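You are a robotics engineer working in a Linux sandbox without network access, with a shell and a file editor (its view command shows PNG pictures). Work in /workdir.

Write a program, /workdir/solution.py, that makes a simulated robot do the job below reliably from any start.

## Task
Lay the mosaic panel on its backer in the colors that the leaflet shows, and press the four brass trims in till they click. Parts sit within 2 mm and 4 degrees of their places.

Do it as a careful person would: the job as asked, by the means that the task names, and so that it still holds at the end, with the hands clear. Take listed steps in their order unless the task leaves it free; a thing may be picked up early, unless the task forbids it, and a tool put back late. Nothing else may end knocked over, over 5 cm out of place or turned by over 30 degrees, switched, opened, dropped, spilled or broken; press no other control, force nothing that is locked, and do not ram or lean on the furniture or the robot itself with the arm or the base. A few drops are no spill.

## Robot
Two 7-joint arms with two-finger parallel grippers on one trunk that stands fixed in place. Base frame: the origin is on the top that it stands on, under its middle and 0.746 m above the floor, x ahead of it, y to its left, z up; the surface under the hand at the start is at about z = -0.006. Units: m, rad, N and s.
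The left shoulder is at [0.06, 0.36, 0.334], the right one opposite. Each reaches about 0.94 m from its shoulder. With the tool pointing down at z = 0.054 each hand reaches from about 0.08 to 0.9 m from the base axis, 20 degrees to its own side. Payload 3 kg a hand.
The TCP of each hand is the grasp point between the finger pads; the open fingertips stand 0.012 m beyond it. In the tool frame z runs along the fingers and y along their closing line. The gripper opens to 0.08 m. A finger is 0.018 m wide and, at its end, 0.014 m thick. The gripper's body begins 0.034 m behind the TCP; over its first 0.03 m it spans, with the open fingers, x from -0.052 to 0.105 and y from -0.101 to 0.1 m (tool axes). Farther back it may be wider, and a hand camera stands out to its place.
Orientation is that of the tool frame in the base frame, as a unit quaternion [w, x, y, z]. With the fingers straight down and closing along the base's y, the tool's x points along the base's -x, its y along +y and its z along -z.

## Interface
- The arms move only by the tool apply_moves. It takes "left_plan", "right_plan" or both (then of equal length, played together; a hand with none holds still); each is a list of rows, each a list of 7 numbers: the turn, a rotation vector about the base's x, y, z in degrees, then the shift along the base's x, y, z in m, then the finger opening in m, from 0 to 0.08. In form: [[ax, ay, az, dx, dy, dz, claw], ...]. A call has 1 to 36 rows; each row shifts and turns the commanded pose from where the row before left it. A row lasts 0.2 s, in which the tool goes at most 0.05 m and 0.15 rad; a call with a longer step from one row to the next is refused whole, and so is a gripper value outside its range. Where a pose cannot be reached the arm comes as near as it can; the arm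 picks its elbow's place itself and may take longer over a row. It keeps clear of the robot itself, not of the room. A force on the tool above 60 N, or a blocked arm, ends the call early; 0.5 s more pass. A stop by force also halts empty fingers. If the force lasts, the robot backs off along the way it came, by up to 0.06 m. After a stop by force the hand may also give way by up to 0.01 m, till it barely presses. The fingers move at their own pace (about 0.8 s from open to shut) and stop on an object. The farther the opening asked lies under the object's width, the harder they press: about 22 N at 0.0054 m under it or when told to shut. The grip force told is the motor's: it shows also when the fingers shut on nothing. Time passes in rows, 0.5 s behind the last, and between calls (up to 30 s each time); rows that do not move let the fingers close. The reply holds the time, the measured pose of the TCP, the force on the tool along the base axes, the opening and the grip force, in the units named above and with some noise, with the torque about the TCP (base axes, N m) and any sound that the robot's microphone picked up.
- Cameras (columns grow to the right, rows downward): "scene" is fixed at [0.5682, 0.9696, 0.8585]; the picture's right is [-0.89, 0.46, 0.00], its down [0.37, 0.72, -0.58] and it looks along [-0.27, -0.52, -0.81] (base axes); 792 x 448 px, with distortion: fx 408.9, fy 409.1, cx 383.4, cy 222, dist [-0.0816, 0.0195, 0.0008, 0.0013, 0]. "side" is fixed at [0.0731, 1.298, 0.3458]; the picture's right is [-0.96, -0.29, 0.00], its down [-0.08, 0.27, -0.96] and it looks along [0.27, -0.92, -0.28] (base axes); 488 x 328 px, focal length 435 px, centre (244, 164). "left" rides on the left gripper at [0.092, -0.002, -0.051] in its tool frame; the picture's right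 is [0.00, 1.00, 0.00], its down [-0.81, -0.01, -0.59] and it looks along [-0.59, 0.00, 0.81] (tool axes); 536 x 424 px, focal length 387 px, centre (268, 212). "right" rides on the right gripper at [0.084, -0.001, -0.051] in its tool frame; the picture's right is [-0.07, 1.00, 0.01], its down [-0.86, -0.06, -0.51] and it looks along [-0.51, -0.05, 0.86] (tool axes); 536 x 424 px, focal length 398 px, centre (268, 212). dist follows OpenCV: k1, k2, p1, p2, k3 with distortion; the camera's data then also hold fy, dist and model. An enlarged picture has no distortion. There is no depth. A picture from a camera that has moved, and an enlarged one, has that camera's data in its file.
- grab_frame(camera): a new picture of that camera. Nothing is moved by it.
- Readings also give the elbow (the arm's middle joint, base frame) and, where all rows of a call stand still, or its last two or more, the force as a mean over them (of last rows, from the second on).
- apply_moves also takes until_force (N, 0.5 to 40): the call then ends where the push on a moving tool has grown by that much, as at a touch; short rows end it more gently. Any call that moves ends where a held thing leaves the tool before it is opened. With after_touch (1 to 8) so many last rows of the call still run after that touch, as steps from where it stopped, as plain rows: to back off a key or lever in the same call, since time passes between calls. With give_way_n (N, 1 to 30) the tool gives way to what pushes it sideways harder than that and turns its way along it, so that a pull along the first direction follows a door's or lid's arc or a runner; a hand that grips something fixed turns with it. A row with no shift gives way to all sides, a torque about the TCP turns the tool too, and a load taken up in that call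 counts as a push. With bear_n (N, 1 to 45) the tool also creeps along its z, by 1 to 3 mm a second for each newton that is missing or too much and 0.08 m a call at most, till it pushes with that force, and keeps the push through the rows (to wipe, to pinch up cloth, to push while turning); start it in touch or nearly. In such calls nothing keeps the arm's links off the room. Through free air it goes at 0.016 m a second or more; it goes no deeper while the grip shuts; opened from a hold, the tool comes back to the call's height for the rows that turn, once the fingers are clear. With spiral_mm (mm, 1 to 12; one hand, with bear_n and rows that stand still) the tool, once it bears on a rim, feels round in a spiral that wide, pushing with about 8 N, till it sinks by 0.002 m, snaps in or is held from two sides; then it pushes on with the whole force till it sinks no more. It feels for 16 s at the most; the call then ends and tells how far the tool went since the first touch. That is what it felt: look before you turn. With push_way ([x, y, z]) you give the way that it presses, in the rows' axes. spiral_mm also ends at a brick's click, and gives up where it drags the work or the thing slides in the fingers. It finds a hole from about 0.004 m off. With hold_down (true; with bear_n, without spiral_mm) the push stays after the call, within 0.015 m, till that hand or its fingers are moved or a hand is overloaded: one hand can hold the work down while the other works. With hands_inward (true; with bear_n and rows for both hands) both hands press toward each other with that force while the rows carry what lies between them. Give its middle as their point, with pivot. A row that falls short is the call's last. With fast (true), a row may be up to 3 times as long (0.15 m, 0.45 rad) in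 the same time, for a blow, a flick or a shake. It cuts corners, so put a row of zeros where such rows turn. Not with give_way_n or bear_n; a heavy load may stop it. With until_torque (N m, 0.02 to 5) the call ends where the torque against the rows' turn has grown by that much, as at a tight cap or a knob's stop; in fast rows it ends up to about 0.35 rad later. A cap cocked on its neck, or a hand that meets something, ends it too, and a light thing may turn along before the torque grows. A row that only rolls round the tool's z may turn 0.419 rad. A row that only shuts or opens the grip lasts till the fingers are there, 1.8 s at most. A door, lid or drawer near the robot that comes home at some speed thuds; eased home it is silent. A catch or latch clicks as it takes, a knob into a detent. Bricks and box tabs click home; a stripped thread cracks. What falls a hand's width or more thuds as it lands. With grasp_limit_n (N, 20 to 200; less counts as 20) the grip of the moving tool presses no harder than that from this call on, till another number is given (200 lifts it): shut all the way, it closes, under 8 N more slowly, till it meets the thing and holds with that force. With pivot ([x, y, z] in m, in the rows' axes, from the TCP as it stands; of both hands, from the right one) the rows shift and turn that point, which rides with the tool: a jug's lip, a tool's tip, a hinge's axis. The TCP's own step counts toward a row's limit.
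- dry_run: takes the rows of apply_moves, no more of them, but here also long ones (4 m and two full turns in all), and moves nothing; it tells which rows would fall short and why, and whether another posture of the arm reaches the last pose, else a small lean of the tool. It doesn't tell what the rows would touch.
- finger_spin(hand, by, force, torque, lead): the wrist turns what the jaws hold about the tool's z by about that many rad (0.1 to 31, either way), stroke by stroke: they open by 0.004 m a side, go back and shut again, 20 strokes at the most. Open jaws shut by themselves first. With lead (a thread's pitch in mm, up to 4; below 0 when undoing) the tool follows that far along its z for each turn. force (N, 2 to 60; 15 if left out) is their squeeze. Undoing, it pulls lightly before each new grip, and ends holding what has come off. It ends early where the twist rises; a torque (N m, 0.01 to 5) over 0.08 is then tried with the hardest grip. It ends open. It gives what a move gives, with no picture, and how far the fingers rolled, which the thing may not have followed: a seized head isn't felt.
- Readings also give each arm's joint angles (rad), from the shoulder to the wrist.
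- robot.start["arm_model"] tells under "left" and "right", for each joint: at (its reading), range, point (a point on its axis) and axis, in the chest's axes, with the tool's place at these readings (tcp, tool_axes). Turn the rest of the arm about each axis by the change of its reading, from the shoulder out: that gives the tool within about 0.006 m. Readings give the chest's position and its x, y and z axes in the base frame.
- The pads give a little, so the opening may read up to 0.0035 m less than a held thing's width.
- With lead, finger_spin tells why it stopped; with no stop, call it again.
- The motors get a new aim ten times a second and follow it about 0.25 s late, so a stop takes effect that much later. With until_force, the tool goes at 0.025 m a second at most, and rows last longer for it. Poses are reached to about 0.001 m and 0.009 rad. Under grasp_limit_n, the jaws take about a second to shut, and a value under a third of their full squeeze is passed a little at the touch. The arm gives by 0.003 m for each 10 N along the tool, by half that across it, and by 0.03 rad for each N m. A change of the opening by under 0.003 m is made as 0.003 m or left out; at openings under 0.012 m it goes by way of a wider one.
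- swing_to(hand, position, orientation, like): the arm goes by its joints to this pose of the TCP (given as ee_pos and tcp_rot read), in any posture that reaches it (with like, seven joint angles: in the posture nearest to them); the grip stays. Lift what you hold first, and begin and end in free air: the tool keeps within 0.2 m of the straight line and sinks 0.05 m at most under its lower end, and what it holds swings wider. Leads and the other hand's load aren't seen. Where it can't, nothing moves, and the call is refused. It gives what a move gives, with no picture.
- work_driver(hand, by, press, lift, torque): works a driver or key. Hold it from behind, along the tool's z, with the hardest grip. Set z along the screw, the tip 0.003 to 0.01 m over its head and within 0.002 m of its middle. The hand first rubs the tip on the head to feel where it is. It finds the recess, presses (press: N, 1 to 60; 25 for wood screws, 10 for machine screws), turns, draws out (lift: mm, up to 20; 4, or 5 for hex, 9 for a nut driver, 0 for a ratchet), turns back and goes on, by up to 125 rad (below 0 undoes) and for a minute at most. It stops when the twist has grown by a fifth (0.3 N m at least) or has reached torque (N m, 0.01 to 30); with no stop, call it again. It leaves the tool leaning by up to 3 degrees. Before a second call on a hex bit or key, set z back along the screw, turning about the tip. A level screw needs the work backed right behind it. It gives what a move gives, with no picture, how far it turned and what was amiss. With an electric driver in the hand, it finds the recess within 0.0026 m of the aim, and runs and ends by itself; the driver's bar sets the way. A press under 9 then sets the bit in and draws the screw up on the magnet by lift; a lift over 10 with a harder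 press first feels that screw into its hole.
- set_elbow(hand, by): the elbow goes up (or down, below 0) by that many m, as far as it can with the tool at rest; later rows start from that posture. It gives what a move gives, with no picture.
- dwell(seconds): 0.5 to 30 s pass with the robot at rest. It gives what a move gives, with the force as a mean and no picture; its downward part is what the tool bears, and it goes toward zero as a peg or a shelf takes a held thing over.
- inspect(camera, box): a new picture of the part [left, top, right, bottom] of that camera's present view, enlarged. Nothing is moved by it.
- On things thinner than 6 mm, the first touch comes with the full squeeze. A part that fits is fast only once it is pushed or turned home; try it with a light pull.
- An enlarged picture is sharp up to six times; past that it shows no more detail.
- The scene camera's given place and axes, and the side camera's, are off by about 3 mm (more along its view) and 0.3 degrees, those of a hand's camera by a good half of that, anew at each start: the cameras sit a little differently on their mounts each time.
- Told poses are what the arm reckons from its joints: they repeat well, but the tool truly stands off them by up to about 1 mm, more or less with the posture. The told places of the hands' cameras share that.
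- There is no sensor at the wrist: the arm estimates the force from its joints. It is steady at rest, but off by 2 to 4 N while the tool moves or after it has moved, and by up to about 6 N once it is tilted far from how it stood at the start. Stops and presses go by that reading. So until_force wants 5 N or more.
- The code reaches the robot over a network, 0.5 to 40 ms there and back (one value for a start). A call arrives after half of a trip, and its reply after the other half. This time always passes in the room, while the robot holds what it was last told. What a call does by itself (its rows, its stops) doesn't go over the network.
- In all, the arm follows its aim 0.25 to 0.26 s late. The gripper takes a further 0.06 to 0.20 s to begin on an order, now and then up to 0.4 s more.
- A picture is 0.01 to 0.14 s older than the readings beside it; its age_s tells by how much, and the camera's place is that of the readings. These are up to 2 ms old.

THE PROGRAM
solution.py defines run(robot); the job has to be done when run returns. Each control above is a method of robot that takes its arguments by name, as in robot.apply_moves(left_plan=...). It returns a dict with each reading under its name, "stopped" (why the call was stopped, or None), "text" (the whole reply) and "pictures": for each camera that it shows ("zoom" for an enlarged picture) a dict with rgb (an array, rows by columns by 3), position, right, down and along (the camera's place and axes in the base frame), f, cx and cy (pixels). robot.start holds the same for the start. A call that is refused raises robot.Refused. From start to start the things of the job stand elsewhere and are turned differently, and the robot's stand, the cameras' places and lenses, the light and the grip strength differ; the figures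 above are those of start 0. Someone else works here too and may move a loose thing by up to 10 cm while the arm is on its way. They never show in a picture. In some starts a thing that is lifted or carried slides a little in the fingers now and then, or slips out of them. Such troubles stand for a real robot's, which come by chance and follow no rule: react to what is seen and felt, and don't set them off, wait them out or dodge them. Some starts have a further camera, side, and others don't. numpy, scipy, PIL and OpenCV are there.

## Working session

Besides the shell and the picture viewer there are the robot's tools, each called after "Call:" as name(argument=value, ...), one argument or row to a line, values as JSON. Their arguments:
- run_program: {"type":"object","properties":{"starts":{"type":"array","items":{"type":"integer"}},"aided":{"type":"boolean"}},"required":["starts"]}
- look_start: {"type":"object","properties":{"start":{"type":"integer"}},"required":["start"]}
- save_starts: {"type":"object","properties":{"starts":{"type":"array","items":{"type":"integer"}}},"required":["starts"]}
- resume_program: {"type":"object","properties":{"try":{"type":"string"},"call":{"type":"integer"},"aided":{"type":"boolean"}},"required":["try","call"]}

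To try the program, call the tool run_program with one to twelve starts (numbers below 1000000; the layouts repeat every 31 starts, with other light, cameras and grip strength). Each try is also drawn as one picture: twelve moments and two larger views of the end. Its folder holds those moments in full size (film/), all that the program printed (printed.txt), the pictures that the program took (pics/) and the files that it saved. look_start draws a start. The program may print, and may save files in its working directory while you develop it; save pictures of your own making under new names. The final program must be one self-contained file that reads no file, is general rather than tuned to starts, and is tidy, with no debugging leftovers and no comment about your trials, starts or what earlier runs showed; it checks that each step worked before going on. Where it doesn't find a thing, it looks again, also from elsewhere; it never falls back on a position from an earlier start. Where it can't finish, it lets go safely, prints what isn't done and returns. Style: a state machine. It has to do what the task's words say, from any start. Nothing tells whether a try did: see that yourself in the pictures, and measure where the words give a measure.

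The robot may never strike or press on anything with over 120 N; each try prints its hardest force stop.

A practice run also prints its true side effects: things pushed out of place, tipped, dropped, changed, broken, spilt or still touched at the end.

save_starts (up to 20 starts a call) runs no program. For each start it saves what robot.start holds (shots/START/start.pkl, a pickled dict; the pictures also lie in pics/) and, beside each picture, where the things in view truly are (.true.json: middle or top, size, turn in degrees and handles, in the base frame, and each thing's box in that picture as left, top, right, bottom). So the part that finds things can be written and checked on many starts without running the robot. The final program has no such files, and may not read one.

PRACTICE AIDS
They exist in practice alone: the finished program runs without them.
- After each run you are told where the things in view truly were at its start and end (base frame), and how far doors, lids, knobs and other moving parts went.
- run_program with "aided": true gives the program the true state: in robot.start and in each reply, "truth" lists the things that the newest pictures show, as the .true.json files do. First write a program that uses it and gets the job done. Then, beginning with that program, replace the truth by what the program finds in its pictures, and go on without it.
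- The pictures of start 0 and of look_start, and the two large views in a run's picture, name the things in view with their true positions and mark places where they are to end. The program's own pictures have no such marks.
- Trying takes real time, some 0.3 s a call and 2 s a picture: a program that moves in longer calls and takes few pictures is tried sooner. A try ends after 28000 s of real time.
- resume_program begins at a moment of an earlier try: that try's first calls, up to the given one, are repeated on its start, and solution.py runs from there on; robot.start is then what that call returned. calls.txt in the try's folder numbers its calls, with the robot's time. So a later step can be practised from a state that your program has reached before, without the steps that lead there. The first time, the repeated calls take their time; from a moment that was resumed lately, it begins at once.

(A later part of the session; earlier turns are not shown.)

Call:
run_program(
  starts=[7],
  aided=true,
)

```text
start 7: the program ran to its end; ended at 133 s after 112 calls; force stops 0; side effects: none; picture: runs/018_start7/film.png
truly, at the start (base frame, m): ribbed backer middle [0.37, -0.079, 0.006], turned -89.0 degrees; long white tile middle [0.381, 0.155, 0.002], turned -81.0 degrees; short black tile middle [0.319, -0.271, 0.002], turned -83.0 degrees; medium brown tile middle [0.441, -0.3, 0.002], turned -92.0 degrees; medium green tile middle [0.387, 0.279, 0.002], turned 80.0 degrees; long brown tile middle [0.189, 0.102, 0.002], turned -89.0 degrees; short white tile middle [0.385, -0.306, 0.002], turned -51.0 degrees; short brown tile middle [0.266, -0.3, 0.002], turned -73.0 degrees; medium white tile middle [0.229, 0.275, 0.002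], turned -71.0 degrees; long black tile middle [0.453, 0.137, 0.002], turned -85.0 degrees; long green tile middle [0.235, 0.155, 0.002], turned -83.0 degrees; medium black tile middle [0.307, 0.128, 0.002], turned 78.0 degrees; short brown tile middle [0.135, -0.244, 0.002], turned -82.0 degrees; medium brown tile middle [0.309, 0.286, 0.002], turned -92.0 degrees; short green tile middle [0.081, 0.177, 0.002], turned -88.0 degrees; long white tile middle [0.436, 0.279, 0.002], turned -94.0 degrees
truly, at the end (base frame, m): ribbed backer middle [0.371, -0.078, 0.006], turned -89.0 degrees; long white tile middle [0.381, 0.155, 0.002], turned -81.0 degrees; short black tile middle [0.369, 0.017, 0.015], turned -89.0 degrees; medium brown tile middle [0.441, -0.3, 0.002], turned -92.0 degrees; medium green tile middle [0.387, 0.279, 0.002], turned 80.0 degrees; long brown tile middle [0.189, 0.102, 0.002], turned -89.0 degrees; short white tile middle [0.401, -0.173, 0.015], turned -89.0 degrees; short brown tile middle [0.266, -0.3, 0.002], turned -73.0 degrees; medium white tile middle [0.229, 0.275, 0.002], turned -71.0 degrees; long black tile middle [0.453, 0.137, 0.002], turned -85.0 degrees; long green tile middle [0.235, 0.155, 0.002], turned -83.0 degrees; medium black tile middle [0.307, 0.128, 0.002], turned 78.0 degrees; short brown tile middle [0.135, -0.244, 0.002], turned -82.0 degrees; medium brown tile middle [0.309, 0.286, 0.002], turned -92.0 degrees; short green tile middle [0.081, 0.177, 0.002], turned -88.0 degrees; long white tile middle [0.436, 0.279, 0.002], turned -94.0 degrees
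beside trim True tip z 0.5 0.5 [ 1.91 -0.05  0.  ]
gripped 0.0112 [0.39 0.49 1.13] 10.799999999999999
lifted 0.0112 [ 0.66 -1.24 -0.49]
set trim True tip z 24.1 24.1 [ 0.02 -1.41 -2.03]
trim top True tip z 30.4 30.4 [ 1.13 -0.77  3.06]
press 30.4 [ 0.19 -1.31  8.7 ] [] None
press 30.0 [ 0.54 -2.84 13.79] [] None
press 30.0 [-0.87 -3.67 19.65] [] None
press 30.0 [-2.26 -4.2  25.56] [] None
press 30.1 [-2.51 -4.77 31.49] [] None
press 30.1 [-2.92 -3.16 35.8 ] [] None
press 30.0 [-4.66 -3.91 42.01] [] None
beside tile True tip z 0.5 0.5 [-0.95 -0.64  1.31]
gripped 0.0231 [ 0.99 -1.46 -0.27] 63.9 3.099999999999998
lifted 0.0231
wiped 0.0
tile top True tip z 23.7 23.7 [1.08 0.59 1.42]
beside tile True tip z 0.5 0.5 [ 1.69 -0.81  0.48]
gripped 0.0231 [ 1.09 -1.3   0.17] 64.0 3.9000000000000004
lifted 0.0231
wiped 0.0
tile top True tip z 23.6 23.6 [-0.79 -0.76  0.74]
```

```bash
cd /workdir && ls && wc -l src/*.py && cat src/a_base.py src/b_kin.py
```

```text
am.py
cal.pkl
dev.py
dims.py
dims2.py
ex1.py
ex2.py
ex3.py
ex4.py
ex5.py
ex6.py
ex7.py
ex8.py
lib0.py
m1.png
m2.png
mock.py
mont.py
ov.py
ov0.png
ov1.png
ov2.png
ov2.py
ov3.png
pics
runs
shots
showd.py
solution.py
src
start0
t1.py
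t10.py
t11.py
t12.py
t13.py
t2.py
t3.py
t4.py
t5.py
t6.py
t7.py
t8.py
t9.py
  128 src/a_base.py
  116 src/b_kin.py
  205 src/c_motion.py
   88 src/d_kit.py
  340 src/e_vision.py
  877 total
"""Lays the mosaic panel as its leaflet shows it and presses the four brass trims home.

The file has five parts: geometry, arm kinematics, vision, planning, and the
state machine (class Job) that does the work. Units are m, rad, N and s.
"""
import itertools
from contextlib import suppress
from dataclasses import dataclass, replace
from functools import cache

import cv2
import numpy as np
from scipy import ndimage
from scipy.optimize import linear_sum_assignment
from scipy.sparse.csgraph import dijkstra
from scipy.spatial.transform import Rotation

MM = 1e-3
UP = np.array([0.0, 0.0, 1.0])
HANDS = ("left", "right")


# --------------------------------------------------------------------------
# Geometry
# --------------------------------------------------------------------------

def turn(vector):
    """Rotation matrix of a rotation vector."""
    return cv2.Rodrigues(np.asarray(vector, float))[0]


def turn_z(angle):
    c, s = np.cos(angle), np.sin(angle)
    return np.array([[c, -s, 0.0], [s, c, 0.0], [0.0, 0.0, 1.0]])


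def turn_vector(rot):
    return Rotation.from_matrix(rot).as_rotvec()


def wrap(angle, period=2 * np.pi):
    return (angle + period / 2) % period - period / 2


@dataclass(frozen=True, eq=False)
class Pose:
    pos: np.ndarray
    rot: np.ndarray

    def __mul__(self, other):
        return Pose(self.pos + self.rot @ other.pos, self.rot @ other.rot)

    def inverse(self):
        return Pose(-self.rot.T @ self.pos, self.rot.T)

    def to_world(self, points):
        return np.asarray(points) @ self.rot.T + self.pos

    def to_local(self, points):
        return (np.asarray(points) - self.pos) @ self.rot

    def shifted(self, by):
        return Pose(self.pos + by, self.rot)

    def raised(self, by):
        return self.shifted(by * UP)

    def nudged(self, step):
        """Shifted by step[:3] and turned by step[3:6], both in its own axes."""
        return self * Pose(np.asarray(step[:3], float), turn(step[3:6]))

    @property
    def yaw(self):
        return float(np.arctan2(self.rot[1, 0], self.rot[0, 0]))

    @property
    def tilt(self):
        return float(np.arccos(min(1.0, abs(self.rot[2, 2]))))


def flat_pose(x, y, z, yaw):
    return Pose(np.array([x, y, z], float), turn_z(yaw))


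def tool_pose(pos, yaw, lean=0.0):
    """Fingers down, the camera's side facing yaw; lean tips the wrist toward that side."""
    return Pose(np.asarray(pos, float), turn_z(yaw) @ turn([0, lean, 0]) @ np.diag([1.0, -1.0, -1.0]))


def between(a, b, share):
    return Pose(a.pos + share * (b.pos - a.pos), turn(share * turn_vector(b.rot @ a.rot.T)) @ a.rot)


CORNERS = np.array(list(itertools.product((-0.5, 0.5), repeat=3)))


@dataclass(frozen=True, eq=False)
class Box:
    """A cuboid about its middle: x is its length, y its width, z its height."""
    pose: Pose
    size: np.ndarray

    def corners(self):
        return self.pose.to_world(CORNERS * self.size)

    def grown(self, margin):
        return Box(self.pose, self.size + 2 * np.asarray(margin))

    @property
    def top(self):
        return float(self.corners()[:, 2].max())

    def gap(self, other):
        """Clearance between the two boxes seen from above (below 0: they overlap)."""
        yaws = np.array([self.pose.yaw, other.pose.yaw])
        axes = np.stack([np.r_[np.cos(yaws), -np.sin(yaws)], np.r_[np.sin(yaws), np.cos(yaws)]])
        a, b = self.corners()[:, :2] @ axes, other.corners()[:, :2] @ axes
        return float(np.maximum(a.min(0) - b.max(0), b.min(0) - a.max(0)).max())

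    def hides(self, eye, points):
        """Which of the points lie in or behind the box as seen from the eye."""
        start = self.pose.to_local(eye)
        way = self.pose.to_local(points) - start + 1e-12
        t1, t2 = (-self.size / 2 - start) / way, (self.size / 2 - start) / way
        enter, leave = np.minimum(t1, t2).max(-1), np.maximum(t1, t2).min(-1)
        return (enter < leave) & (enter < 1) & (leave > 0)


# --------------------------------------------------------------------------
# The arms
# --------------------------------------------------------------------------

TIP = 0.012                       # the fingertips stand this far beyond the TCP
FINGER_WIDE, FINGER_THICK = 0.018, 0.014
FULL_OPEN = 0.08
FINGER_TIPS = CORNERS * [FINGER_WIDE, FULL_OPEN + 2 * FINGER_THICK, 2 * TIP]

# The hand as balls (x, y, z, radius) in the tool frame: body, camera, side box, wrist.
HAND_BALLS = np.array(
    [[x, y, z, 0.006] for x in (-0.024, 0.024) for y in np.linspace(-0.097, 0.097, 7) for z in (-0.04, -0.1, -0.15)]
    + [[0.098, 0, -0.063, 0.024], [0.06, 0, -0.08, 0.015], [-0.038, 0, -0.06, 0.024]]
    + [[0, 0, z, 0.052] for z in (-0.15, -0.2, -0.245)])


def finger_boxes(tool, opening):
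    """The pads and the shanks of both fingers."""
    parts = (((FINGER_THICK / 2, 0.003), (FINGER_WIDE, FINGER_THICK, 0.018)),
             ((0.017, -0.02), (0.022, 0.022, 0.03)))
    return [Box(tool * Pose(np.array([0, side * (opening / 2 + y), z]), np.eye(3)), np.array(size))
            for (y, z), size in parts for side in (-1, 1)]


class ArmModel:
    """Kinematics and bulk of one arm; all methods work on batches of joint angles."""

    def __init__(self, model, chest):
        self.reference = np.array(model["at"])
        self.low, self.high = np.array(model["range"]).T
        self.points = chest.to_world(model["point"])
        axes = np.array(model["axis"]) @ chest.rot.T
        self.axes = axes / np.linalg.norm(axes, axis=1, keepdims=True)
        tool_rot = Rotation.from_matrix(np.array(model["tool_axes"]).T).as_matrix()
        self.tool = chest * Pose(np.array(model["tcp"]), tool_rot)
        self.shoulder = self.points[0]
        self.sense = np.sign(self.axes[0, 2])
        self.cross = np.cross(np.eye(3), self.axes[:, None, :])

    def forward(self, q):
        """Joint points, joint axes, tool position and tool rotation."""
        q = np.atleast_2d(q) - self.reference
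        rot, shift = np.tile(np.eye(3), (len(q), 1, 1)), np.zeros((len(q), 3))
        points, axes = [], []
        for j, k in enumerate(self.cross):
            points.append(rot @ self.points[j] + shift)
            axes.append(rot @ self.axes[j])
            angle = q[:, j, None, None]
            rot = rot @ (np.eye(3) + np.sin(angle) * k + (1 - np.cos(angle)) * (k @ k))
            shift = points[-1] - rot @ self.points[j]
        return np.stack(points, 1), np.stack(axes, 1), rot @ self.tool.pos + shift, rot @ self.tool.rot

    def pose_at(self, q):
        _, _, pos, rot = self.forward(q)
        return Pose(pos[0], rot[0])

    def solve(self, pos, rot, q, rounds=25, margin=0.04):
        """Joint angles near q that put the tool at pos and rot, and whether they do."""
        q = np.array(np.atleast_2d(q), float)
        for _ in range(rounds):
            points, axes, at, facing = self.forward(q)
            error = np.c_[pos - at, 0.3 * turn_vector(rot @ facing.transpose(0, 2, 1))]
            reached = np.abs(error).max(1) < 2e-4
            if reached.all():
                break
            jac = np.concatenate([np.cross(axes, at[:, None] - points), 0.3 * axes], 2)
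            for _ in range(2):
                gram = jac.transpose(0, 2, 1) @ jac + 1e-4 * np.eye(6)
                step = (jac @ np.linalg.solve(gram, error[..., None]))[..., 0]
                stuck = ((q <= self.low + margin) & (step < 0)) | ((q >= self.high - margin) & (step > 0))
                jac[stuck] = 0
            step *= 0.4 / np.maximum(0.4, np.abs(step).max(1, keepdims=True))
            q = np.clip(q + step, self.low + margin, self.high - margin)
        return q, reached

    def postures(self, pose):
        """The postures that reach a pose: elbow up, elbow swung out, and forearm rolled over for close work."""
        bearing = self.sense * np.arctan2(*(pose.pos - self.shoulder)[1::-1])
        middle = (self.low[6] + self.high[6]) / 2
        seeds = np.array([[bearing - 0.8 * s, 0.3 - 0.7 * abs(s), s, 2.2 + 0.4 * abs(s), 0.8 * s, 0.6, middle]
                          for s in (0, -0.6, 0.6, -1.3, 1.3)]
                         + [[bearing + 0.3 * np.sin(s), 0.3, 0.15 * s, 2.8, s, -0.1, middle]
                            for s in (-2.6, -2.0, -1.3, 1.3, 2.0, 2.6)])
        _, axes, _, rot = self.forward(seeds)
        seeds[:, 6] += wrap(pose.yaw - np.arctan2(rot[:, 1, 0], rot[:, 0, 0])) * np.sign(axes[:, 6, 2])
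        q, reached = self.solve(pose.pos, pose.rot, seeds)
        return q[reached]

    def strain(self, q):
        """How awkward postures are: twisted, stretched out or near the ends of the joints."""
        q = np.atleast_2d(q)
        slack = np.minimum(q - self.low, self.high - q)
        return (q[:, 2] ** 2 + 0.25 * q[:, 4] ** 2 + (np.clip(1 - slack / 0.25, 0, 1) ** 2).sum(1)
                + 2 * np.clip(1.2 - q[:, 3], 0, None))

    def balls(self, q):
        """Centres and radii of balls that cover the arm; those of the hand come last."""
        p, a, pos, rot = self.forward(q)
        forearm = p[:, 4] + a[:, 4] * np.sum((p[:, 3] - p[:, 4]) * a[:, 4], 1, keepdims=True) * 0.8
        links = ((p[:, 0] - 0.072 * a[:, 1], p[:, 0] + 0.072 * a[:, 1], 3, 0.064),
                 (p[:, 0], p[:, 2], 5, 0.064),
                 (p[:, 3] - 0.058 * a[:, 3], p[:, 3] + 0.058 * a[:, 3], 3, 0.06),
                 (forearm, p[:, 4], 6, 0.06),
                 (p[:, 4] - 0.075 * a[:, 5], p[:, 4] + 0.075 * a[:, 5], 2, 0.066))
        centres = [np.linspace(start, end, n, axis=1) for start, end, n, _ in links]
        hand = pos[:, None] + HAND_BALLS[:, :3] @ rot.transpose(0, 2, 1)
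        radii = np.concatenate([[r] * n for _, _, n, r in links] + [HAND_BALLS[:, 3]])
        return np.concatenate(centres + [hand], 1), radii

    def foot_balls(self):
        """Balls (x, y, z, radius) that cover the arm's fixed foot and column."""
        foot = np.array([[0, 0, 0.02, 0.08], [-0.06, 0, 0.02, 0.098], [0, 0, 0.07, 0.072], [0, 0, 0.12, 0.064],
                         [0, 0, 0.17, 0.062], [0, 0, 0.22, 0.07], [0, 0, 0.28, 0.085]])
        return foot + [*self.shoulder[:2], 0, 0]
```

```bash
cd /workdir && cat src/c_motion.py src/d_kit.py
```

```text
# The camera mast between the arms, as balls (x, y, z, radius).
MAST_BALLS = np.array([[0, 0, 0.03, 0.056], [0.042, 0, 0.095, 0.04], [-0.07, 0, 0.1, 0.05]]
                      + [[-0.1 * z, 0, z, 0.022] for z in np.arange(0.13, 0.9, 0.05)])
STAND_TOP, STAND_SLOPE, STAND_RECESS = 0.28, 0.45, 0.032    # outline that covers a leaflet stand, front or back
PASSING_HEIGHT = 0.038                                      # over the table: clears the finished panel
PARKED = np.array([-1.3, -0.2, 0.0, 2.0, 0.0, 1.34, -1.3])


class Setback(Exception):
    """A step did not work out; the state machine looks again and tries anew."""


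def shortest_way(nodes, passable):
    """The postures on the quickest way from the first node to the second, or None."""
    cost = np.abs(nodes[:, None] - nodes).max(2) + 0.6
    verdict = cache(lambda a, b: passable(nodes[a], nodes[b]))
    while True:
        distance, before = dijkstra(cost, indices=0, return_predecessors=True)
        if np.isinf(distance[1]):
            return None
        way = [1]
        while way[0] != 0:
            way.insert(0, int(before[way[0]]))
        blocked = next((leg for leg in itertools.pairwise(way) if not verdict(*leg)), None)
        if blocked is None:
            return nodes[way[1:]]
        cost[blocked] = np.inf


class Room:
    """What the arms must keep clear of: the table, the stands behind the work, the robot."""

    def __init__(self):
        self.table = 0.0
        self.foot_y, self.foot_x = np.array([0.0]), np.array([0.40])

    def foot(self, y):
        """How far ahead the stands begin."""
        return np.interp(y, self.foot_y, self.foot_x)

    def clearance(self, model, q, other, other_q):
        """Room to spare for each posture in q, with the other arm in posture other_q."""
        centres, radii = model.balls(q)
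        x, y, z = centres[..., 0], centres[..., 1], centres[..., 2] - self.table
        ahead = self.foot(y) + np.minimum(STAND_SLOPE * z, STAND_RECESS) - x
        spare = (np.minimum(np.maximum(ahead, z - STAND_TOP), z - 0.022) - radii).min(1)
        other_centres, other_radii = other.balls(other_q)
        fixed = np.vstack([np.c_[other_centres[0], other_radii], other.foot_balls(), MAST_BALLS])
        for balls, first, margin in ((fixed, 0, 0.012), (model.foot_balls(), 11, 0.028)):
            mine = centres[:, first:]
            squared = (mine ** 2).sum(2)[..., None] - 2 * mine @ balls[:, :3].T + (balls[:, :3] ** 2).sum(1)
            gaps = np.sqrt(np.abs(squared)) - radii[first:, None] - balls[:, 3]
            spare = np.minimum(spare, gaps.min((1, 2)) - margin)
        gaps = np.linalg.norm(centres[:, 17:, None] - centres[:, None, :6], axis=3) - radii[17:, None] - radii[:6]
        return np.minimum(spare, gaps.min((1, 2)) - 0.012)


class Arm:
    """Moves one arm and keeps its newest readings."""

    def __init__(self, robot, name, room):
        start = robot.start
        chest = Pose(np.array(start["chest position"]), np.array(start["chest axes"]).T)
        self.robot, self.name, self.room = robot, name, room
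        self.model = ArmModel(start["arm_model"][name], chest)
        self.other = None
        self.reply = start
        self.opening = FULL_OPEN
        self.load = None                              # the held part as a box in the tool frame
        self.mount = Pose(np.zeros(3), np.eye(3))     # the camera's true pose in its told one

    @property
    def pose(self):
        w, x, y, z = self.reply[self.name + "_tcp_rot"]
        return Pose(np.array(self.reply[self.name + "_ee_pos"]), Rotation.from_quat([x, y, z, w]).as_matrix())

    @property
    def joints(self):
        return np.array(self.reply[self.name + "_joint angles"])

    @property
    def width(self):
        return self.reply[self.name + "_gripper_width"]

    @property
    def force(self):
        return np.array(self.reply.get(self.name + "_mean force", self.reply[self.name + "_ft_force"]))

    def clearance(self, q, other_q=PARKED):
        return self.room.clearance(self.model, q, self.other.model, other_q)

    def route(self, poses):
        """The best postures for a run of nearby poses and their strain, or None."""
        q = self.model.postures(poses[0])
        if not len(q):
            return None
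        run, strain = [], np.zeros(len(q))
        for pose in poses:
            q, reached = self.model.solve(pose.pos, pose.rot, q)
            strain = np.where(reached & (self.clearance(q) > 0), np.maximum(strain, self.model.strain(q)), np.inf)
            if np.isinf(strain).all():
                return None
            run.append(q)
        best = int(np.argmin(strain))
        return [q[best] for q in run], float(strain[best])

    # Straight moves

    def play(self, rows, **options):
        rows = [[float(v) for v in row] for row in rows]
        for first in range(0, len(rows), 36):
            self.reply = self.robot.apply_moves(**{self.name + "_plan": rows[first:first + 36]}, **options)
            if self.reply["stopped"]:
                break
        return self.reply["stopped"]

    def rows(self, shift=(0, 0, 0), turning=(0, 0, 0), speed=0.15, rest=0):
        count = max(1, int(np.ceil(max(np.linalg.norm(shift) / (0.2 * speed), np.linalg.norm(turning) / 0.1))))
        step = [*np.degrees(turning) / count, *np.divide(shift, count), self.opening]
        return [step] * count + [[0, 0, 0, 0, 0, 0, self.opening]] * rest

    def glide(self, goal, speed=0.15, rest=0):
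        """Go straight to a pose through free air."""
        now = self.pose
        stopped = self.play(self.rows(goal.pos - now.pos, turn_vector(goal.rot @ now.rot.T), speed, rest))
        if stopped:
            raise Setback(stopped)
        if np.linalg.norm(self.pose.pos - goal.pos) > 8 * MM:
            raise Setback("the arm fell short")

    def rise(self, by, speed=0.15):
        return self.play(self.rows(by * UP, speed=speed))

    def set_fingers(self, opening):
        self.opening = float(np.clip(opening, 0, FULL_OPEN))
        self.play(self.rows())

    # Moves by the joints

    def passable(self, start, goal):
        """Whether the direct swing between two postures is free and passes over all that lies on the table."""
        q = np.linspace(start, goal, 3 + int(np.abs(goal - start).max() / 0.05))
        _, _, pos, rot = self.model.forward(q)
        low_points = np.vstack([FINGER_TIPS, *([self.load.corners()] if self.load else [])])
        lowest = pos[:, 2] + (rot[:, 2] @ low_points.T).min(1)
        share = np.linspace(0, 1, len(q))
        from_ends = np.linalg.norm(pos[:, None] - pos[[0, -1]], axis=2) + 0.05 * np.linalg.norm(
            rot[:, None, :, 0] - rot[[0, -1], :, 0], axis=2)
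        floor = np.minimum(self.room.table + PASSING_HEIGHT, (lowest[[0, -1]] - 3 * MM + 0.3 * from_ends).min(1))
        if np.any(lowest < floor) or rot[:, 2, 2].max() > -0.6:
            return False
        spare = self.clearance(q, self.other.joints)
        return bool(np.all(spare > min(0, spare[0] - MM) + np.minimum(0.03 * share * (1 - share), 0.004)))

    def way_to(self, goal):
        """Postures that lead to goal by free swings: the shortest way through a net of random ones."""
        start, chance = self.joints, np.random.default_rng(0)
        if self.passable(start, goal):
            return [goal]
        for spread in (0.02, 0.06, 0.12, 0.2):
            q = start + np.clip(chance.uniform(-0.2, 1.2, (60, 1)), 0, 1) * (goal - start)
            _, _, pos, rot = self.model.forward(q)
            pos += chance.normal(0, spread, pos.shape)
            level = self.room.table + PASSING_HEIGHT + 0.03
            pos[:, 2] = level + np.abs(pos[:, 2] - level)
            upright = np.array([tool_pose(UP, Pose(UP, facing).yaw).rot for facing in rot])
            q, reached = self.model.solve(pos, upright, q)
            nodes = np.vstack([start, goal, q[reached & (self.clearance(q, self.other.joints) > 0.005)]])
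            way = shortest_way(nodes, self.passable)
            if way is not None:
                return way
        raise Setback("there is no free way for the arm")

    def swing(self, goal, splits=0):
        """Swing straight in the joints, in legs short enough for swing_to."""
        start, pose = self.joints, self.model.pose_at(goal)
        pos = self.model.forward(np.linspace(start, goal, 9))[2]
        if np.linalg.norm(pos - np.linspace(pos[0], pos[-1], 9), axis=1).max() < 0.12:
            x, y, z, w = Rotation.from_matrix(pose.rot).as_quat().tolist()
            with suppress(self.robot.Refused):
                self.reply = self.robot.swing_to(hand=self.name, position=pose.pos.tolist(),
                                                 orientation=[w, x, y, z], like=goal.tolist())
                if self.reply["stopped"]:
                    raise Setback(self.reply["stopped"])
                return
        if splits > 3:
            self.glide(pose)
        else:
            self.swing((start + goal) / 2, splits + 1)
            self.swing(goal, splits + 1)

    def travel(self, goal):
        for q in self.way_to(goal):
            self.swing(q)

    def park(self):
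        if np.abs(self.joints - PARKED).max() > 0.2:
            self.travel(PARKED)

    def go(self, goal):
        """Travel with the other arm out of the way."""
        self.other.park()
        self.travel(goal)


# --------------------------------------------------------------------------
# The kit. These are its proportions; its scale is measured on the backer.
# The backer's frame lies under its middle: x runs along the rows, y away from the red mark.
# --------------------------------------------------------------------------

SIZES = {"short tile": (48, 23, 10), "medium tile": (73, 23, 10), "long tile": (98, 23, 10),
         "short trim": (131, 12, 16), "long trim": (259, 12, 16)}
SIZES = {kind: np.array(size) * MM for kind, size in SIZES.items()}
TILES = [kind for kind in SIZES if kind.endswith("tile")]
PLATE = np.array([275, 179, 12]) * MM
FIELD = np.array([231, 135]) * MM                 # the area of the tiles' pockets
ROWS, ROW_PITCH, CHANNEL, JOINT = 5, 27 * MM, 16 * MM, 4 * MM
RIB_THICK, RIB_CREST, RIB_WALL, RIB_HIGH = 3 * MM, 0.4 * MM, 1.6 * MM, 4 * MM
BEVEL, MARK = 0.5 * MM, 84 * MM


@dataclass(eq=False)
class Slot:
    """A place on the backer and what belongs in it."""
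    kind: str
    colour: str
    x: float
    y: float
    yaw: float
    step: int
    filled: bool = False
    clicked: bool = False
    attempts: int = 0

    def __str__(self):
        return f"{self.colour} {self.kind} of step {self.step}"


@dataclass(eq=False)
class Part:
    """A loose tile or trim."""
    kind: str
    colour: str
    box: Box


@dataclass(frozen=True, eq=False)
class Backer:
    pose: Pose
    scale: float

    @property
    def box(self):
        size = (PLATE + RIB_HIGH * UP) * self.scale
        return Box(self.pose * flat_pose(0, 0, size[2] / 2, 0), size)

    def seat(self, slot):
        """The slot's part as it is to lie."""
        size = SIZES[slot.kind]
        middle = np.array([slot.x, slot.y, PLATE[2] + size[2] / 2]) * self.scale
        return Box(self.pose * flat_pose(*middle, slot.yaw), size * self.scale)


def make_slots(rows):
    """The leaflet's steps: the rows from the far one to the red mark, the short trims, the long trims."""
    slots = []
    for number, row in enumerate(rows):
        x = -FIELD[0] / 2
        for kind, colour in row:
            pitch = SIZES[kind][0] + JOINT
            slots.append(Slot(kind, colour, x + pitch / 2, (ROWS // 2 - number) * ROW_PITCH, 0.0, number + 2))
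            x += pitch
    x, y = (FIELD + CHANNEL) / 2
    slots += [Slot("short trim", "brass", side * x, 0.0, np.pi / 2, ROWS + 2) for side in (-1, 1)]
    slots += [Slot("long trim", "brass", 0.0, side * y, 0.0, ROWS + 3) for side in (-1, 1)]
    return slots


def rib_lines(slots):
    """The middle lines of the ribs, as pairs of (x, y) in the backer's frame."""
    x, y = FIELD / 2
    out_x, out_y = FIELD / 2 + CHANNEL
    lines = [((-x, at), (x, at)) for at in np.linspace(-y, y, ROWS + 1)]
    for side in (-1, 1):
        lines += [((-out_x, side * out_y), (out_x, side * out_y)),
                  ((side * x, -y), (side * x, y)), ((side * out_x, -y), (side * out_x, y))]
    for slot in slots:
        end = slot.x + (SIZES[slot.kind][0] + JOINT) / 2
        if slot.kind in TILES and end < x - JOINT:
            lines.append(((end, slot.y - ROW_PITCH / 2), (end, slot.y + ROW_PITCH / 2)))
    return np.array(lines)
```

```bash
cd /workdir && cat src/e_vision.py
```

```text
# --------------------------------------------------------------------------
# Vision
# --------------------------------------------------------------------------

def pick_pixels(image, pixels):
    """Bilinear look-up of an array of pixel positions."""
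    at = (pixels - 0.5).astype(np.float32).reshape(-1, pixels.shape[-2], 2)
    found = cv2.remap(image, at, None, cv2.INTER_LINEAR, borderMode=cv2.BORDER_REPLICATE)
    return found.reshape(*pixels.shape[:-1], *image.shape[2:])


def camera_pose(picture):
    axes = np.stack([picture["right"], picture["down"], picture["along"]], 1)
    return Pose(np.array(picture["position"], float), Rotation.from_matrix(axes).as_matrix())


class View:
    """A picture of a hand camera, with the camera's pose and the boxes that block its sight."""

    def __init__(self, picture, mount, blockers):
        self.rgb = picture["rgb"].astype(np.float32)
        self.log = cv2.GaussianBlur(np.log(self.rgb + 25), (0, 0), 0.6)
        self.told = camera_pose(picture)
        self.pose = self.told * mount
        self.focal, self.centre = picture["f"], np.array([picture["cx"], picture["cy"]])
        self.shape = np.array(self.rgb.shape[1::-1])
        self.blockers = list(blockers)

    def project(self, points, pose=None):
        local = (pose or self.pose).to_local(points)
        return self.centre + self.focal * local[..., :2] / np.maximum(local[..., 2:], 1e-3)

    def sees(self, points, blockers=()):
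        pixels = self.project(points)
        seen = np.all((pixels > 3) & (pixels < self.shape - 3), -1)
        for box in (*self.blockers, *blockers):
            seen &= ~box.hides(self.pose.pos, points)
        return seen

    def colours(self, points):
        return pick_pixels(self.rgb, self.project(points))

    def usual_colour(self, points, blockers=()):
        """The median colour of those of the points that are in sight, or None."""
        seen = self.sees(points, blockers)
        return np.median(self.colours(points)[seen], 0) + 1 if seen.sum() > 8 else None

    def greenness(self, points):
        """A picture of how much greener each pixel is than the points, in light and shade alike."""
        grey = self.usual_colour(points)
        rgb = self.rgb / (128 if grey is None else grey)
        return cv2.GaussianBlur(4 * (rgb[..., 1] - rgb[..., 0]), (0, 0), 0.6)


def grid(pose, half_x, half_y, step):
    """Points that cover a rectangle in the pose's x-y plane; rows run along y, columns along x."""
    nx, ny = int(half_x / step), int(half_y / step)
    x, y = np.meshgrid(np.arange(-nx, nx + 1) * step, np.arange(-ny, ny + 1) * step)
    return pose.to_world(np.stack([x, y, 0 * x], -1))


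def pieces(start, end, length, trim, beside=((0, 0, 0),)):
    """A line, less trim at both ends, cut into pieces.

    Each is a row of its middle, its half vector and the offsets of four edges that run along it.
    """
    span = np.linalg.norm(end - start)
    way = (end - start) / span
    count = max(1, int(round((span - 2 * trim) / length)))
    half = (span - 2 * trim) / count / 2
    rows = np.tile(np.vstack([start, way * half, np.resize(beside, (4, 3))]), (count, 1, 1))
    rows[:, 0] += way * (trim + half * (2 * np.arange(count)[:, None] + 1))
    return rows


@dataclass
class Sightings:
    """Where pieces of a model's lines were found in a view."""
    view: View
    points: np.ndarray       # in the model's frame
    normals: np.ndarray      # across the line, in the picture
    pixels: np.ndarray
    weights: np.ndarray
    reach: np.ndarray        # how far it was looked for, in pixels

    def misses(self, points, camera=None):
        return np.sum((self.view.project(points, camera) - self.pixels) * self.normals, 1)

    def trust(self, misses):
        return self.weights / (1 + (misses / np.maximum(0.6, self.reach / 4)) ** 2) ** 2


def sight(view, pose, lines, reach, blockers, scale=1.0, greenness=None):
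    """Look across each piece of a model for its pattern of edges, whichever of their sides is the lighter.

    With greenness, only an edge counts that is greener on the right of its line.
    """
    ends = pose.to_world((lines[:, :1] + np.linspace(-1, 1, 7)[:, None] * lines[:, 1:2]) * scale)
    beside = pose.to_world((lines[:, :1] + lines[:, 2:]) * scale)
    seen = view.sees(np.concatenate([ends[:, ::6], beside], 1), blockers).all(1)
    if not seen.any():
        return None
    lines, ends = lines[seen], ends[seen]
    along = view.project(ends)
    normals = (along[:, -1] - along[:, 0])[:, ::-1] * [1, -1]
    normals /= np.linalg.norm(normals, axis=1, keepdims=True) + 1e-9
    shifts = np.sum((view.project(beside[seen]) - along[:, 3:4]) * normals[:, None], 2)
    reach = np.clip(reach * view.focal / view.pose.to_local(ends[:, 3])[:, 2], 1.5, 30)

    span = np.ceil(reach.max() + np.abs(shifts).max()) + 4
    across = np.arange(-span - 0.75, span + 0.8, 0.5)[:, None] * normals[:, None, None]
    profile = pick_pixels(view.log if greenness is None else greenness, along[:, :, None] + across).mean(1)
    steps = profile[:, :-3] - profile[:, 3:]
    contrast = np.linalg.norm(steps, axis=2) if greenness is None else np.maximum(steps, 0)
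    offsets = np.arange(-np.ceil(reach.max()) - 1, np.ceil(reach.max()) + 1.1, 0.5)
    row = np.arange(len(lines))
    where = np.broadcast_arrays(row[:, None, None], 2 * (shifts[..., None] + offsets + span))
    response = ndimage.map_coordinates(contrast / (contrast + 0.3), where, order=1).mean(1)

    inner = response[:, 1:-1]
    peaks = (inner >= response[:, :-2]) & (inner > response[:, 2:]) & (np.abs(offsets[1:-1]) <= reach[:, None])
    best = np.argmax(peaks * inner * np.exp(-0.3 * (offsets[1:-1] / reach[:, None]) ** 2), 1) + 1
    before, peak, after = response[row, best - 1], response[row, best], response[row, best + 1]
    found = offsets[best] + 0.25 * np.clip((after - before) / (2 * peak - before - after + 1e-9), -1, 1)
    weights = peaks.any(1) * peak ** 2 / (peak ** 2 + 0.13 ** 2)
    return Sightings(view, lines[:, 0], normals, along[:, 3] + found[:, None] * normals, weights, reach)


def adjust(values, prior, spread, misses, trust, rounds=3):
    """Robust least squares for values that are expected within spread of prior."""
    for _ in range(rounds):
        now = misses(values)
        weights = trust(now) / 0.5 ** 2
        slope = np.stack([(misses(values + 1e-5 * unit) - now) / 1e-5 for unit in np.eye(len(values))], 1)
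        gram = slope.T @ (weights[:, None] * slope) + np.diag(spread ** -2.0)
        values = values - np.linalg.solve(gram, slope.T @ (weights * now) + (values - prior) / spread ** 2)
    return values


def fit_lines(look, place, spread, reaches):
    """Fit a model to its sightings. look(values, reach) sights it, place(values, points) poses it.

    Returns the values, the last sightings and how well each piece agrees (0 to 1).
    """
    values, found = np.zeros(len(spread)), []

    def misses(trial):
        return np.concatenate([s.misses(place(trial, s.points)) for s in found])

    def trust(now):
        parts = np.split(now, np.cumsum([len(s.points) for s in found])[:-1])
        return np.concatenate([s.trust(part) for s, part in zip(found, parts)])

    for reach in reaches:
        found = [s for s in look(values, reach) if s]
        if not found:
            return values, found, np.zeros(0)
        values = adjust(values, 0 * values, np.asarray(spread, float), misses, trust)
    return values, found, np.concatenate([s.weights for s in found]) * np.exp(-(misses(values) / 1.1) ** 4)


def narrowing(reach):
    """Search widths that start at reach and end at a millimetre."""
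    return np.geomspace(reach, MM, 2 + int(np.ceil(1.5 * np.log2(reach / MM))))


def backer_outline(eye):
    """Pieces of the backer's outline as an eye (given in the backer's frame) sees it, less the red mark."""
    edges = []
    for axis, side in itertools.product((0, 1), (-1, 1)):
        out = side * np.eye(3)[axis]
        way, half = np.cross(UP, out) * PLATE / 2, PLATE[axis] / 2
        profile = ((half - BEVEL, 0), (half, BEVEL), (half, PLATE[2] - BEVEL), (half - BEVEL, PLATE[2]),
                   (FIELD[axis] / 2 + CHANNEL + RIB_CREST / 2, PLATE[2] + RIB_HIGH))
        far, high = max(profile, key=lambda corner: (corner[0] - eye @ out) / (eye[2] - corner[1]))
        edges.append(pieces(far * out + high * UP - way, far * out + high * UP + way, 5 * MM, 8 * MM))
    edges = np.concatenate(edges)
    return edges[(np.abs(edges[:, 0, 0]) > MARK / 2 + 5 * MM) | (edges[:, 0, 1] > 0)]


def rib_edges(slots, eye):
    """Pieces of the ribs that an eye (given in the backer's frame) sees from one side."""
    edges = []
    for start, end in np.pad(rib_lines(slots), ((0, 0), (0, 0), (0, 1)), constant_values=PLATE[2] + RIB_HIGH):
        out = np.cross(end - start, UP) / np.linalg.norm(end - start)
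        slant = (eye - start) @ out / (eye - start)[2]
        if abs(slant) > 0.2:
            out *= np.sign(slant) / 2
            foot = out * RIB_THICK - RIB_HIGH * UP
            edges.append(pieces(start, end, 7 * MM, 2.5 * MM,
                                (foot, foot + RIB_WALL * UP, out * RIB_CREST, -out * RIB_CREST)))
    return np.concatenate(edges)


def fit_backer(views, backer, slots, blockers, reach, spread):
    """Refine the backer on its edges, within spread (shift, height, tilt, yaw, scale).

    Also gives the sightings and their agreement.
    """
    shift, height, tilt, yaw, scale = spread
    face = grid(backer.pose.raised(PLATE[2]), *PLATE[:2] * backer.scale / 2, 4 * MM)
    greenness = [view.greenness(face) for view in views]

    def moved(values):
        return Backer(backer.pose.nudged(values), backer.scale * (1 + values[6]))

    def look(values, width):
        at = moved(values)
        hiding = [*blockers, *(at.seat(slot).grown((MM / 2, MM / 2, 0)) for slot in slots if slot.filled)]
        for view, green in zip(views, greenness):
            eye = at.pose.to_local(view.pose.pos) / at.scale
            if slots and width < 1.7 * MM:
                yield sight(view, at.pose, rib_edges(slots, eye), width, hiding, at.scale)
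            else:
                yield sight(view, at.pose, backer_outline(eye), width, hiding, at.scale, green)

    def place(values, points):
        at = moved(values)
        return at.pose.to_world(points * at.scale)

    values, found, agreement = fit_lines(look, place, [shift, shift, height, tilt, tilt, yaw, scale], narrowing(reach))
    return moved(values), found, agreement


def box_edges(size, eye, top_only):
    """Pieces of the upper edges of a box, with the lower ones that an eye (given in the box's frame) can see."""
    edges = []
    for axis, side in itertools.product((0, 1), (-1, 1)):
        out, way = side * np.eye(3)[axis], np.eye(3)[1 - axis] * size / 2
        rim = (out + UP) * size / 2
        shows_side = not top_only and (eye - rim) @ out > 0.15 * (eye - rim)[2]
        edges.append(pieces(rim - way, rim + way, max(4 * MM, size[1 - axis] / 9), 1.8 * MM,
                            (0 * UP, -size * UP * shows_side)))
    return np.concatenate(edges)


def fit_box(views, box, blockers, reach, spread, top_only=False):
    """Refine a box on its edges, within spread (three shifts, three turns). Also gives a score from 0 to 1."""
    def look(values, width):
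        at = box.pose.nudged(values)
        return [sight(view, at, box_edges(box.size, at.to_local(view.pose.pos), top_only), width, blockers)
                for view in views]

    values, found, agreement = fit_lines(look, lambda v, points: box.pose.nudged(v).to_world(points),
                                         spread, narrowing(reach))
    if not found:
        return box, 0.0
    at = np.concatenate([s.points for s in found]) / box.size
    rims = [agreement[(at[:, 2] > 0.49) & (side * at[:, axis] > 0.499)] for axis in (0, 1) for side in (-1, 1)]
    worst = min(rim.mean() if len(rim) else 0.5 for rim in rims)
    return Box(box.pose.nudged(values), box.size), float(agreement.mean() + worst) / 2


def rectangles(view, middle, radius, sizes, step, contrast, least):
    """Rectangles of the given sizes whose outlines show in the level plane through middle.

    Returns (score, key of the size, pose), the best first.
    """
    points = grid(Pose(middle, np.eye(3)), radius, radius, step)
    blur = 0.4 * step * view.focal / np.linalg.norm(view.pose.pos - middle)
    plan = pick_pixels(cv2.GaussianBlur(view.log, (0, 0), blur), view.project(points))
    seen = view.sees(points).astype(np.float32)
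    size, centre = len(plan), len(plan) // 2
    best = {key: np.zeros((2, size, size), np.float32) for key in sizes}
    for degrees in np.arange(0, 180, 2.5):
        warp = cv2.getRotationMatrix2D((centre, centre), degrees, 1)
        image = cv2.warpAffine(plan, warp, (size, size))
        valid = cv2.erode(cv2.warpAffine(seen, warp, (size, size)), np.ones((5, 5))) > 0.99
        steps = [cv2.blur(cv2.Sobel(image, -1, dx, 1 - dx, ksize=1), (5 - 4 * dx, 1 + 4 * dx)) for dx in (1, 0)]
        steps = [np.sqrt(cv2.transform(s * s, np.ones((1, 3)))) for s in steps]
        ends, sides = (np.clip(a - 0.5 * b, 0, None) ** 2 * valid for a, b in (steps, steps[::-1]))
        ends, sides = ends / (ends + contrast ** 2), sides / (sides + contrast ** 2)
        for key, (length, width, _) in sizes.items():
            long, wide = round(length / step), round(width / step)
            end = cv2.blur(ends, (1, int(0.8 * wide) | 1))
            side = cv2.blur(sides, (int(0.9 * long) | 1, 1))
            four = [np.roll(end, long // 2, 1), np.roll(end, long // 2 - long, 1),
                    np.roll(side, wide // 2, 0), np.roll(side, wide // 2 - wide, 0)]
            crossing = cv2.dilate(end, np.ones((1, max(1, long - 9))))
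            score = np.minimum.reduce(four) / 2 + sum(four) / 8 - 0.15 * crossing
            score[:, :long // 2] = score[:, -long // 2:] = 0
            score = cv2.warpAffine(score, warp, (size, size), flags=cv2.WARP_INVERSE_MAP | cv2.INTER_NEAREST)
            better = score > best[key][0]
            best[key][0][better], best[key][1][better] = score[better], np.radians(degrees)
    found = []
    for key, (score, yaw) in best.items():
        for row, column in np.argwhere((score > least) & (score >= ndimage.maximum_filter(score, 7))):
            found.append((float(score[row, column]), key, Pose(points[row, column], turn_z(float(yaw[row, column])))))
    return sorted(found, key=lambda item: -item[0])


def aim_point(view, height):
    """Where the middle of the picture meets the level plane at that height."""
    way = view.pose.rot[:, 2]
    return view.pose.pos + way * (height - view.pose.pos[2]) / way[2]


def find_backer(view, table):
    """The backer in a view from high above, or None. Its scale and height are rough."""
    sizes = {scale: PLATE * scale for scale in np.arange(0.84, 1.17, 0.015)}
    for _, scale, pose in rectangles(view, aim_point(view, table + PLATE[2]), 0.4, sizes, 3.5 * MM, 0.5, 0.25)[:8]:
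        guess = Backer(pose.raised(-PLATE[2]), scale)
        backer, _, agreement = fit_backer([view], guess, [], [], 6 * MM, (0.01, 1e-5, 1e-4, 0.05, 0.03))
        if not view.sees(backer.box.corners()).all() or agreement.mean() < 0.45:
            continue
        strip = view.colours(grid(backer.pose.raised(PLATE[2]), 0.025, PLATE[1] / 2 * backer.scale + 2 * MM, MM))
        redness = np.log(strip[..., 0].mean(1) + 10) - np.log(strip[..., 1].mean(1) + 10)
        near, far = redness[:8].max(), redness[-8:].max()
        if abs(near - far) > 0.25:
            return Backer(backer.pose * flat_pose(0, 0, 0, np.pi * (near < far)), backer.scale)
    return None


def calibrate(views, backer, slots, scale_spread):
    """A hand camera's true mount and the backer, from that camera's views of the backer out of several poses."""
    found = []
    for view in views:
        fits = [fit_backer([view], backer, slots, [], reach, (0.005, 0.005, 0.004, 0.02, 1e-5))
                for reach in (5 * MM, 10 * MM)]
        _, sightings, agreement = max(fits, key=lambda fit: fit[2].sum())
        if agreement.sum() > 0.3 * max(40, len(agreement)):
            found.append(replace(sightings[0], weights=agreement))
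    if len(found) < 3:
        raise Setback("the backer was not seen well enough to gauge the camera")

    def unpack(values):
        mount = Pose(values[:3], turn(values[3:6]))
        return mount, Backer(backer.pose.nudged([*values[6:9], 0, 0, values[9]]), backer.scale * (1 + values[10]))

    def misses(values):
        mount, at = unpack(values)
        return np.concatenate([s.misses(at.pose.to_world(s.points * at.scale), (s.view.told * mount).nudged(slack))
                               for s, slack in zip(found, values[11:].reshape(-1, 6))])

    spread = np.array([2.5 * MM] * 3 + [0.004] * 3 + [0.02] * 3 + [0.05, scale_spread]
                      + ([0.15 * MM] * 3 + [0.0005] * 3) * len(found))
    weights = np.concatenate([s.weights for s in found])
    return unpack(adjust(0 * spread, 0 * spread, spread, misses, lambda _: weights))
```

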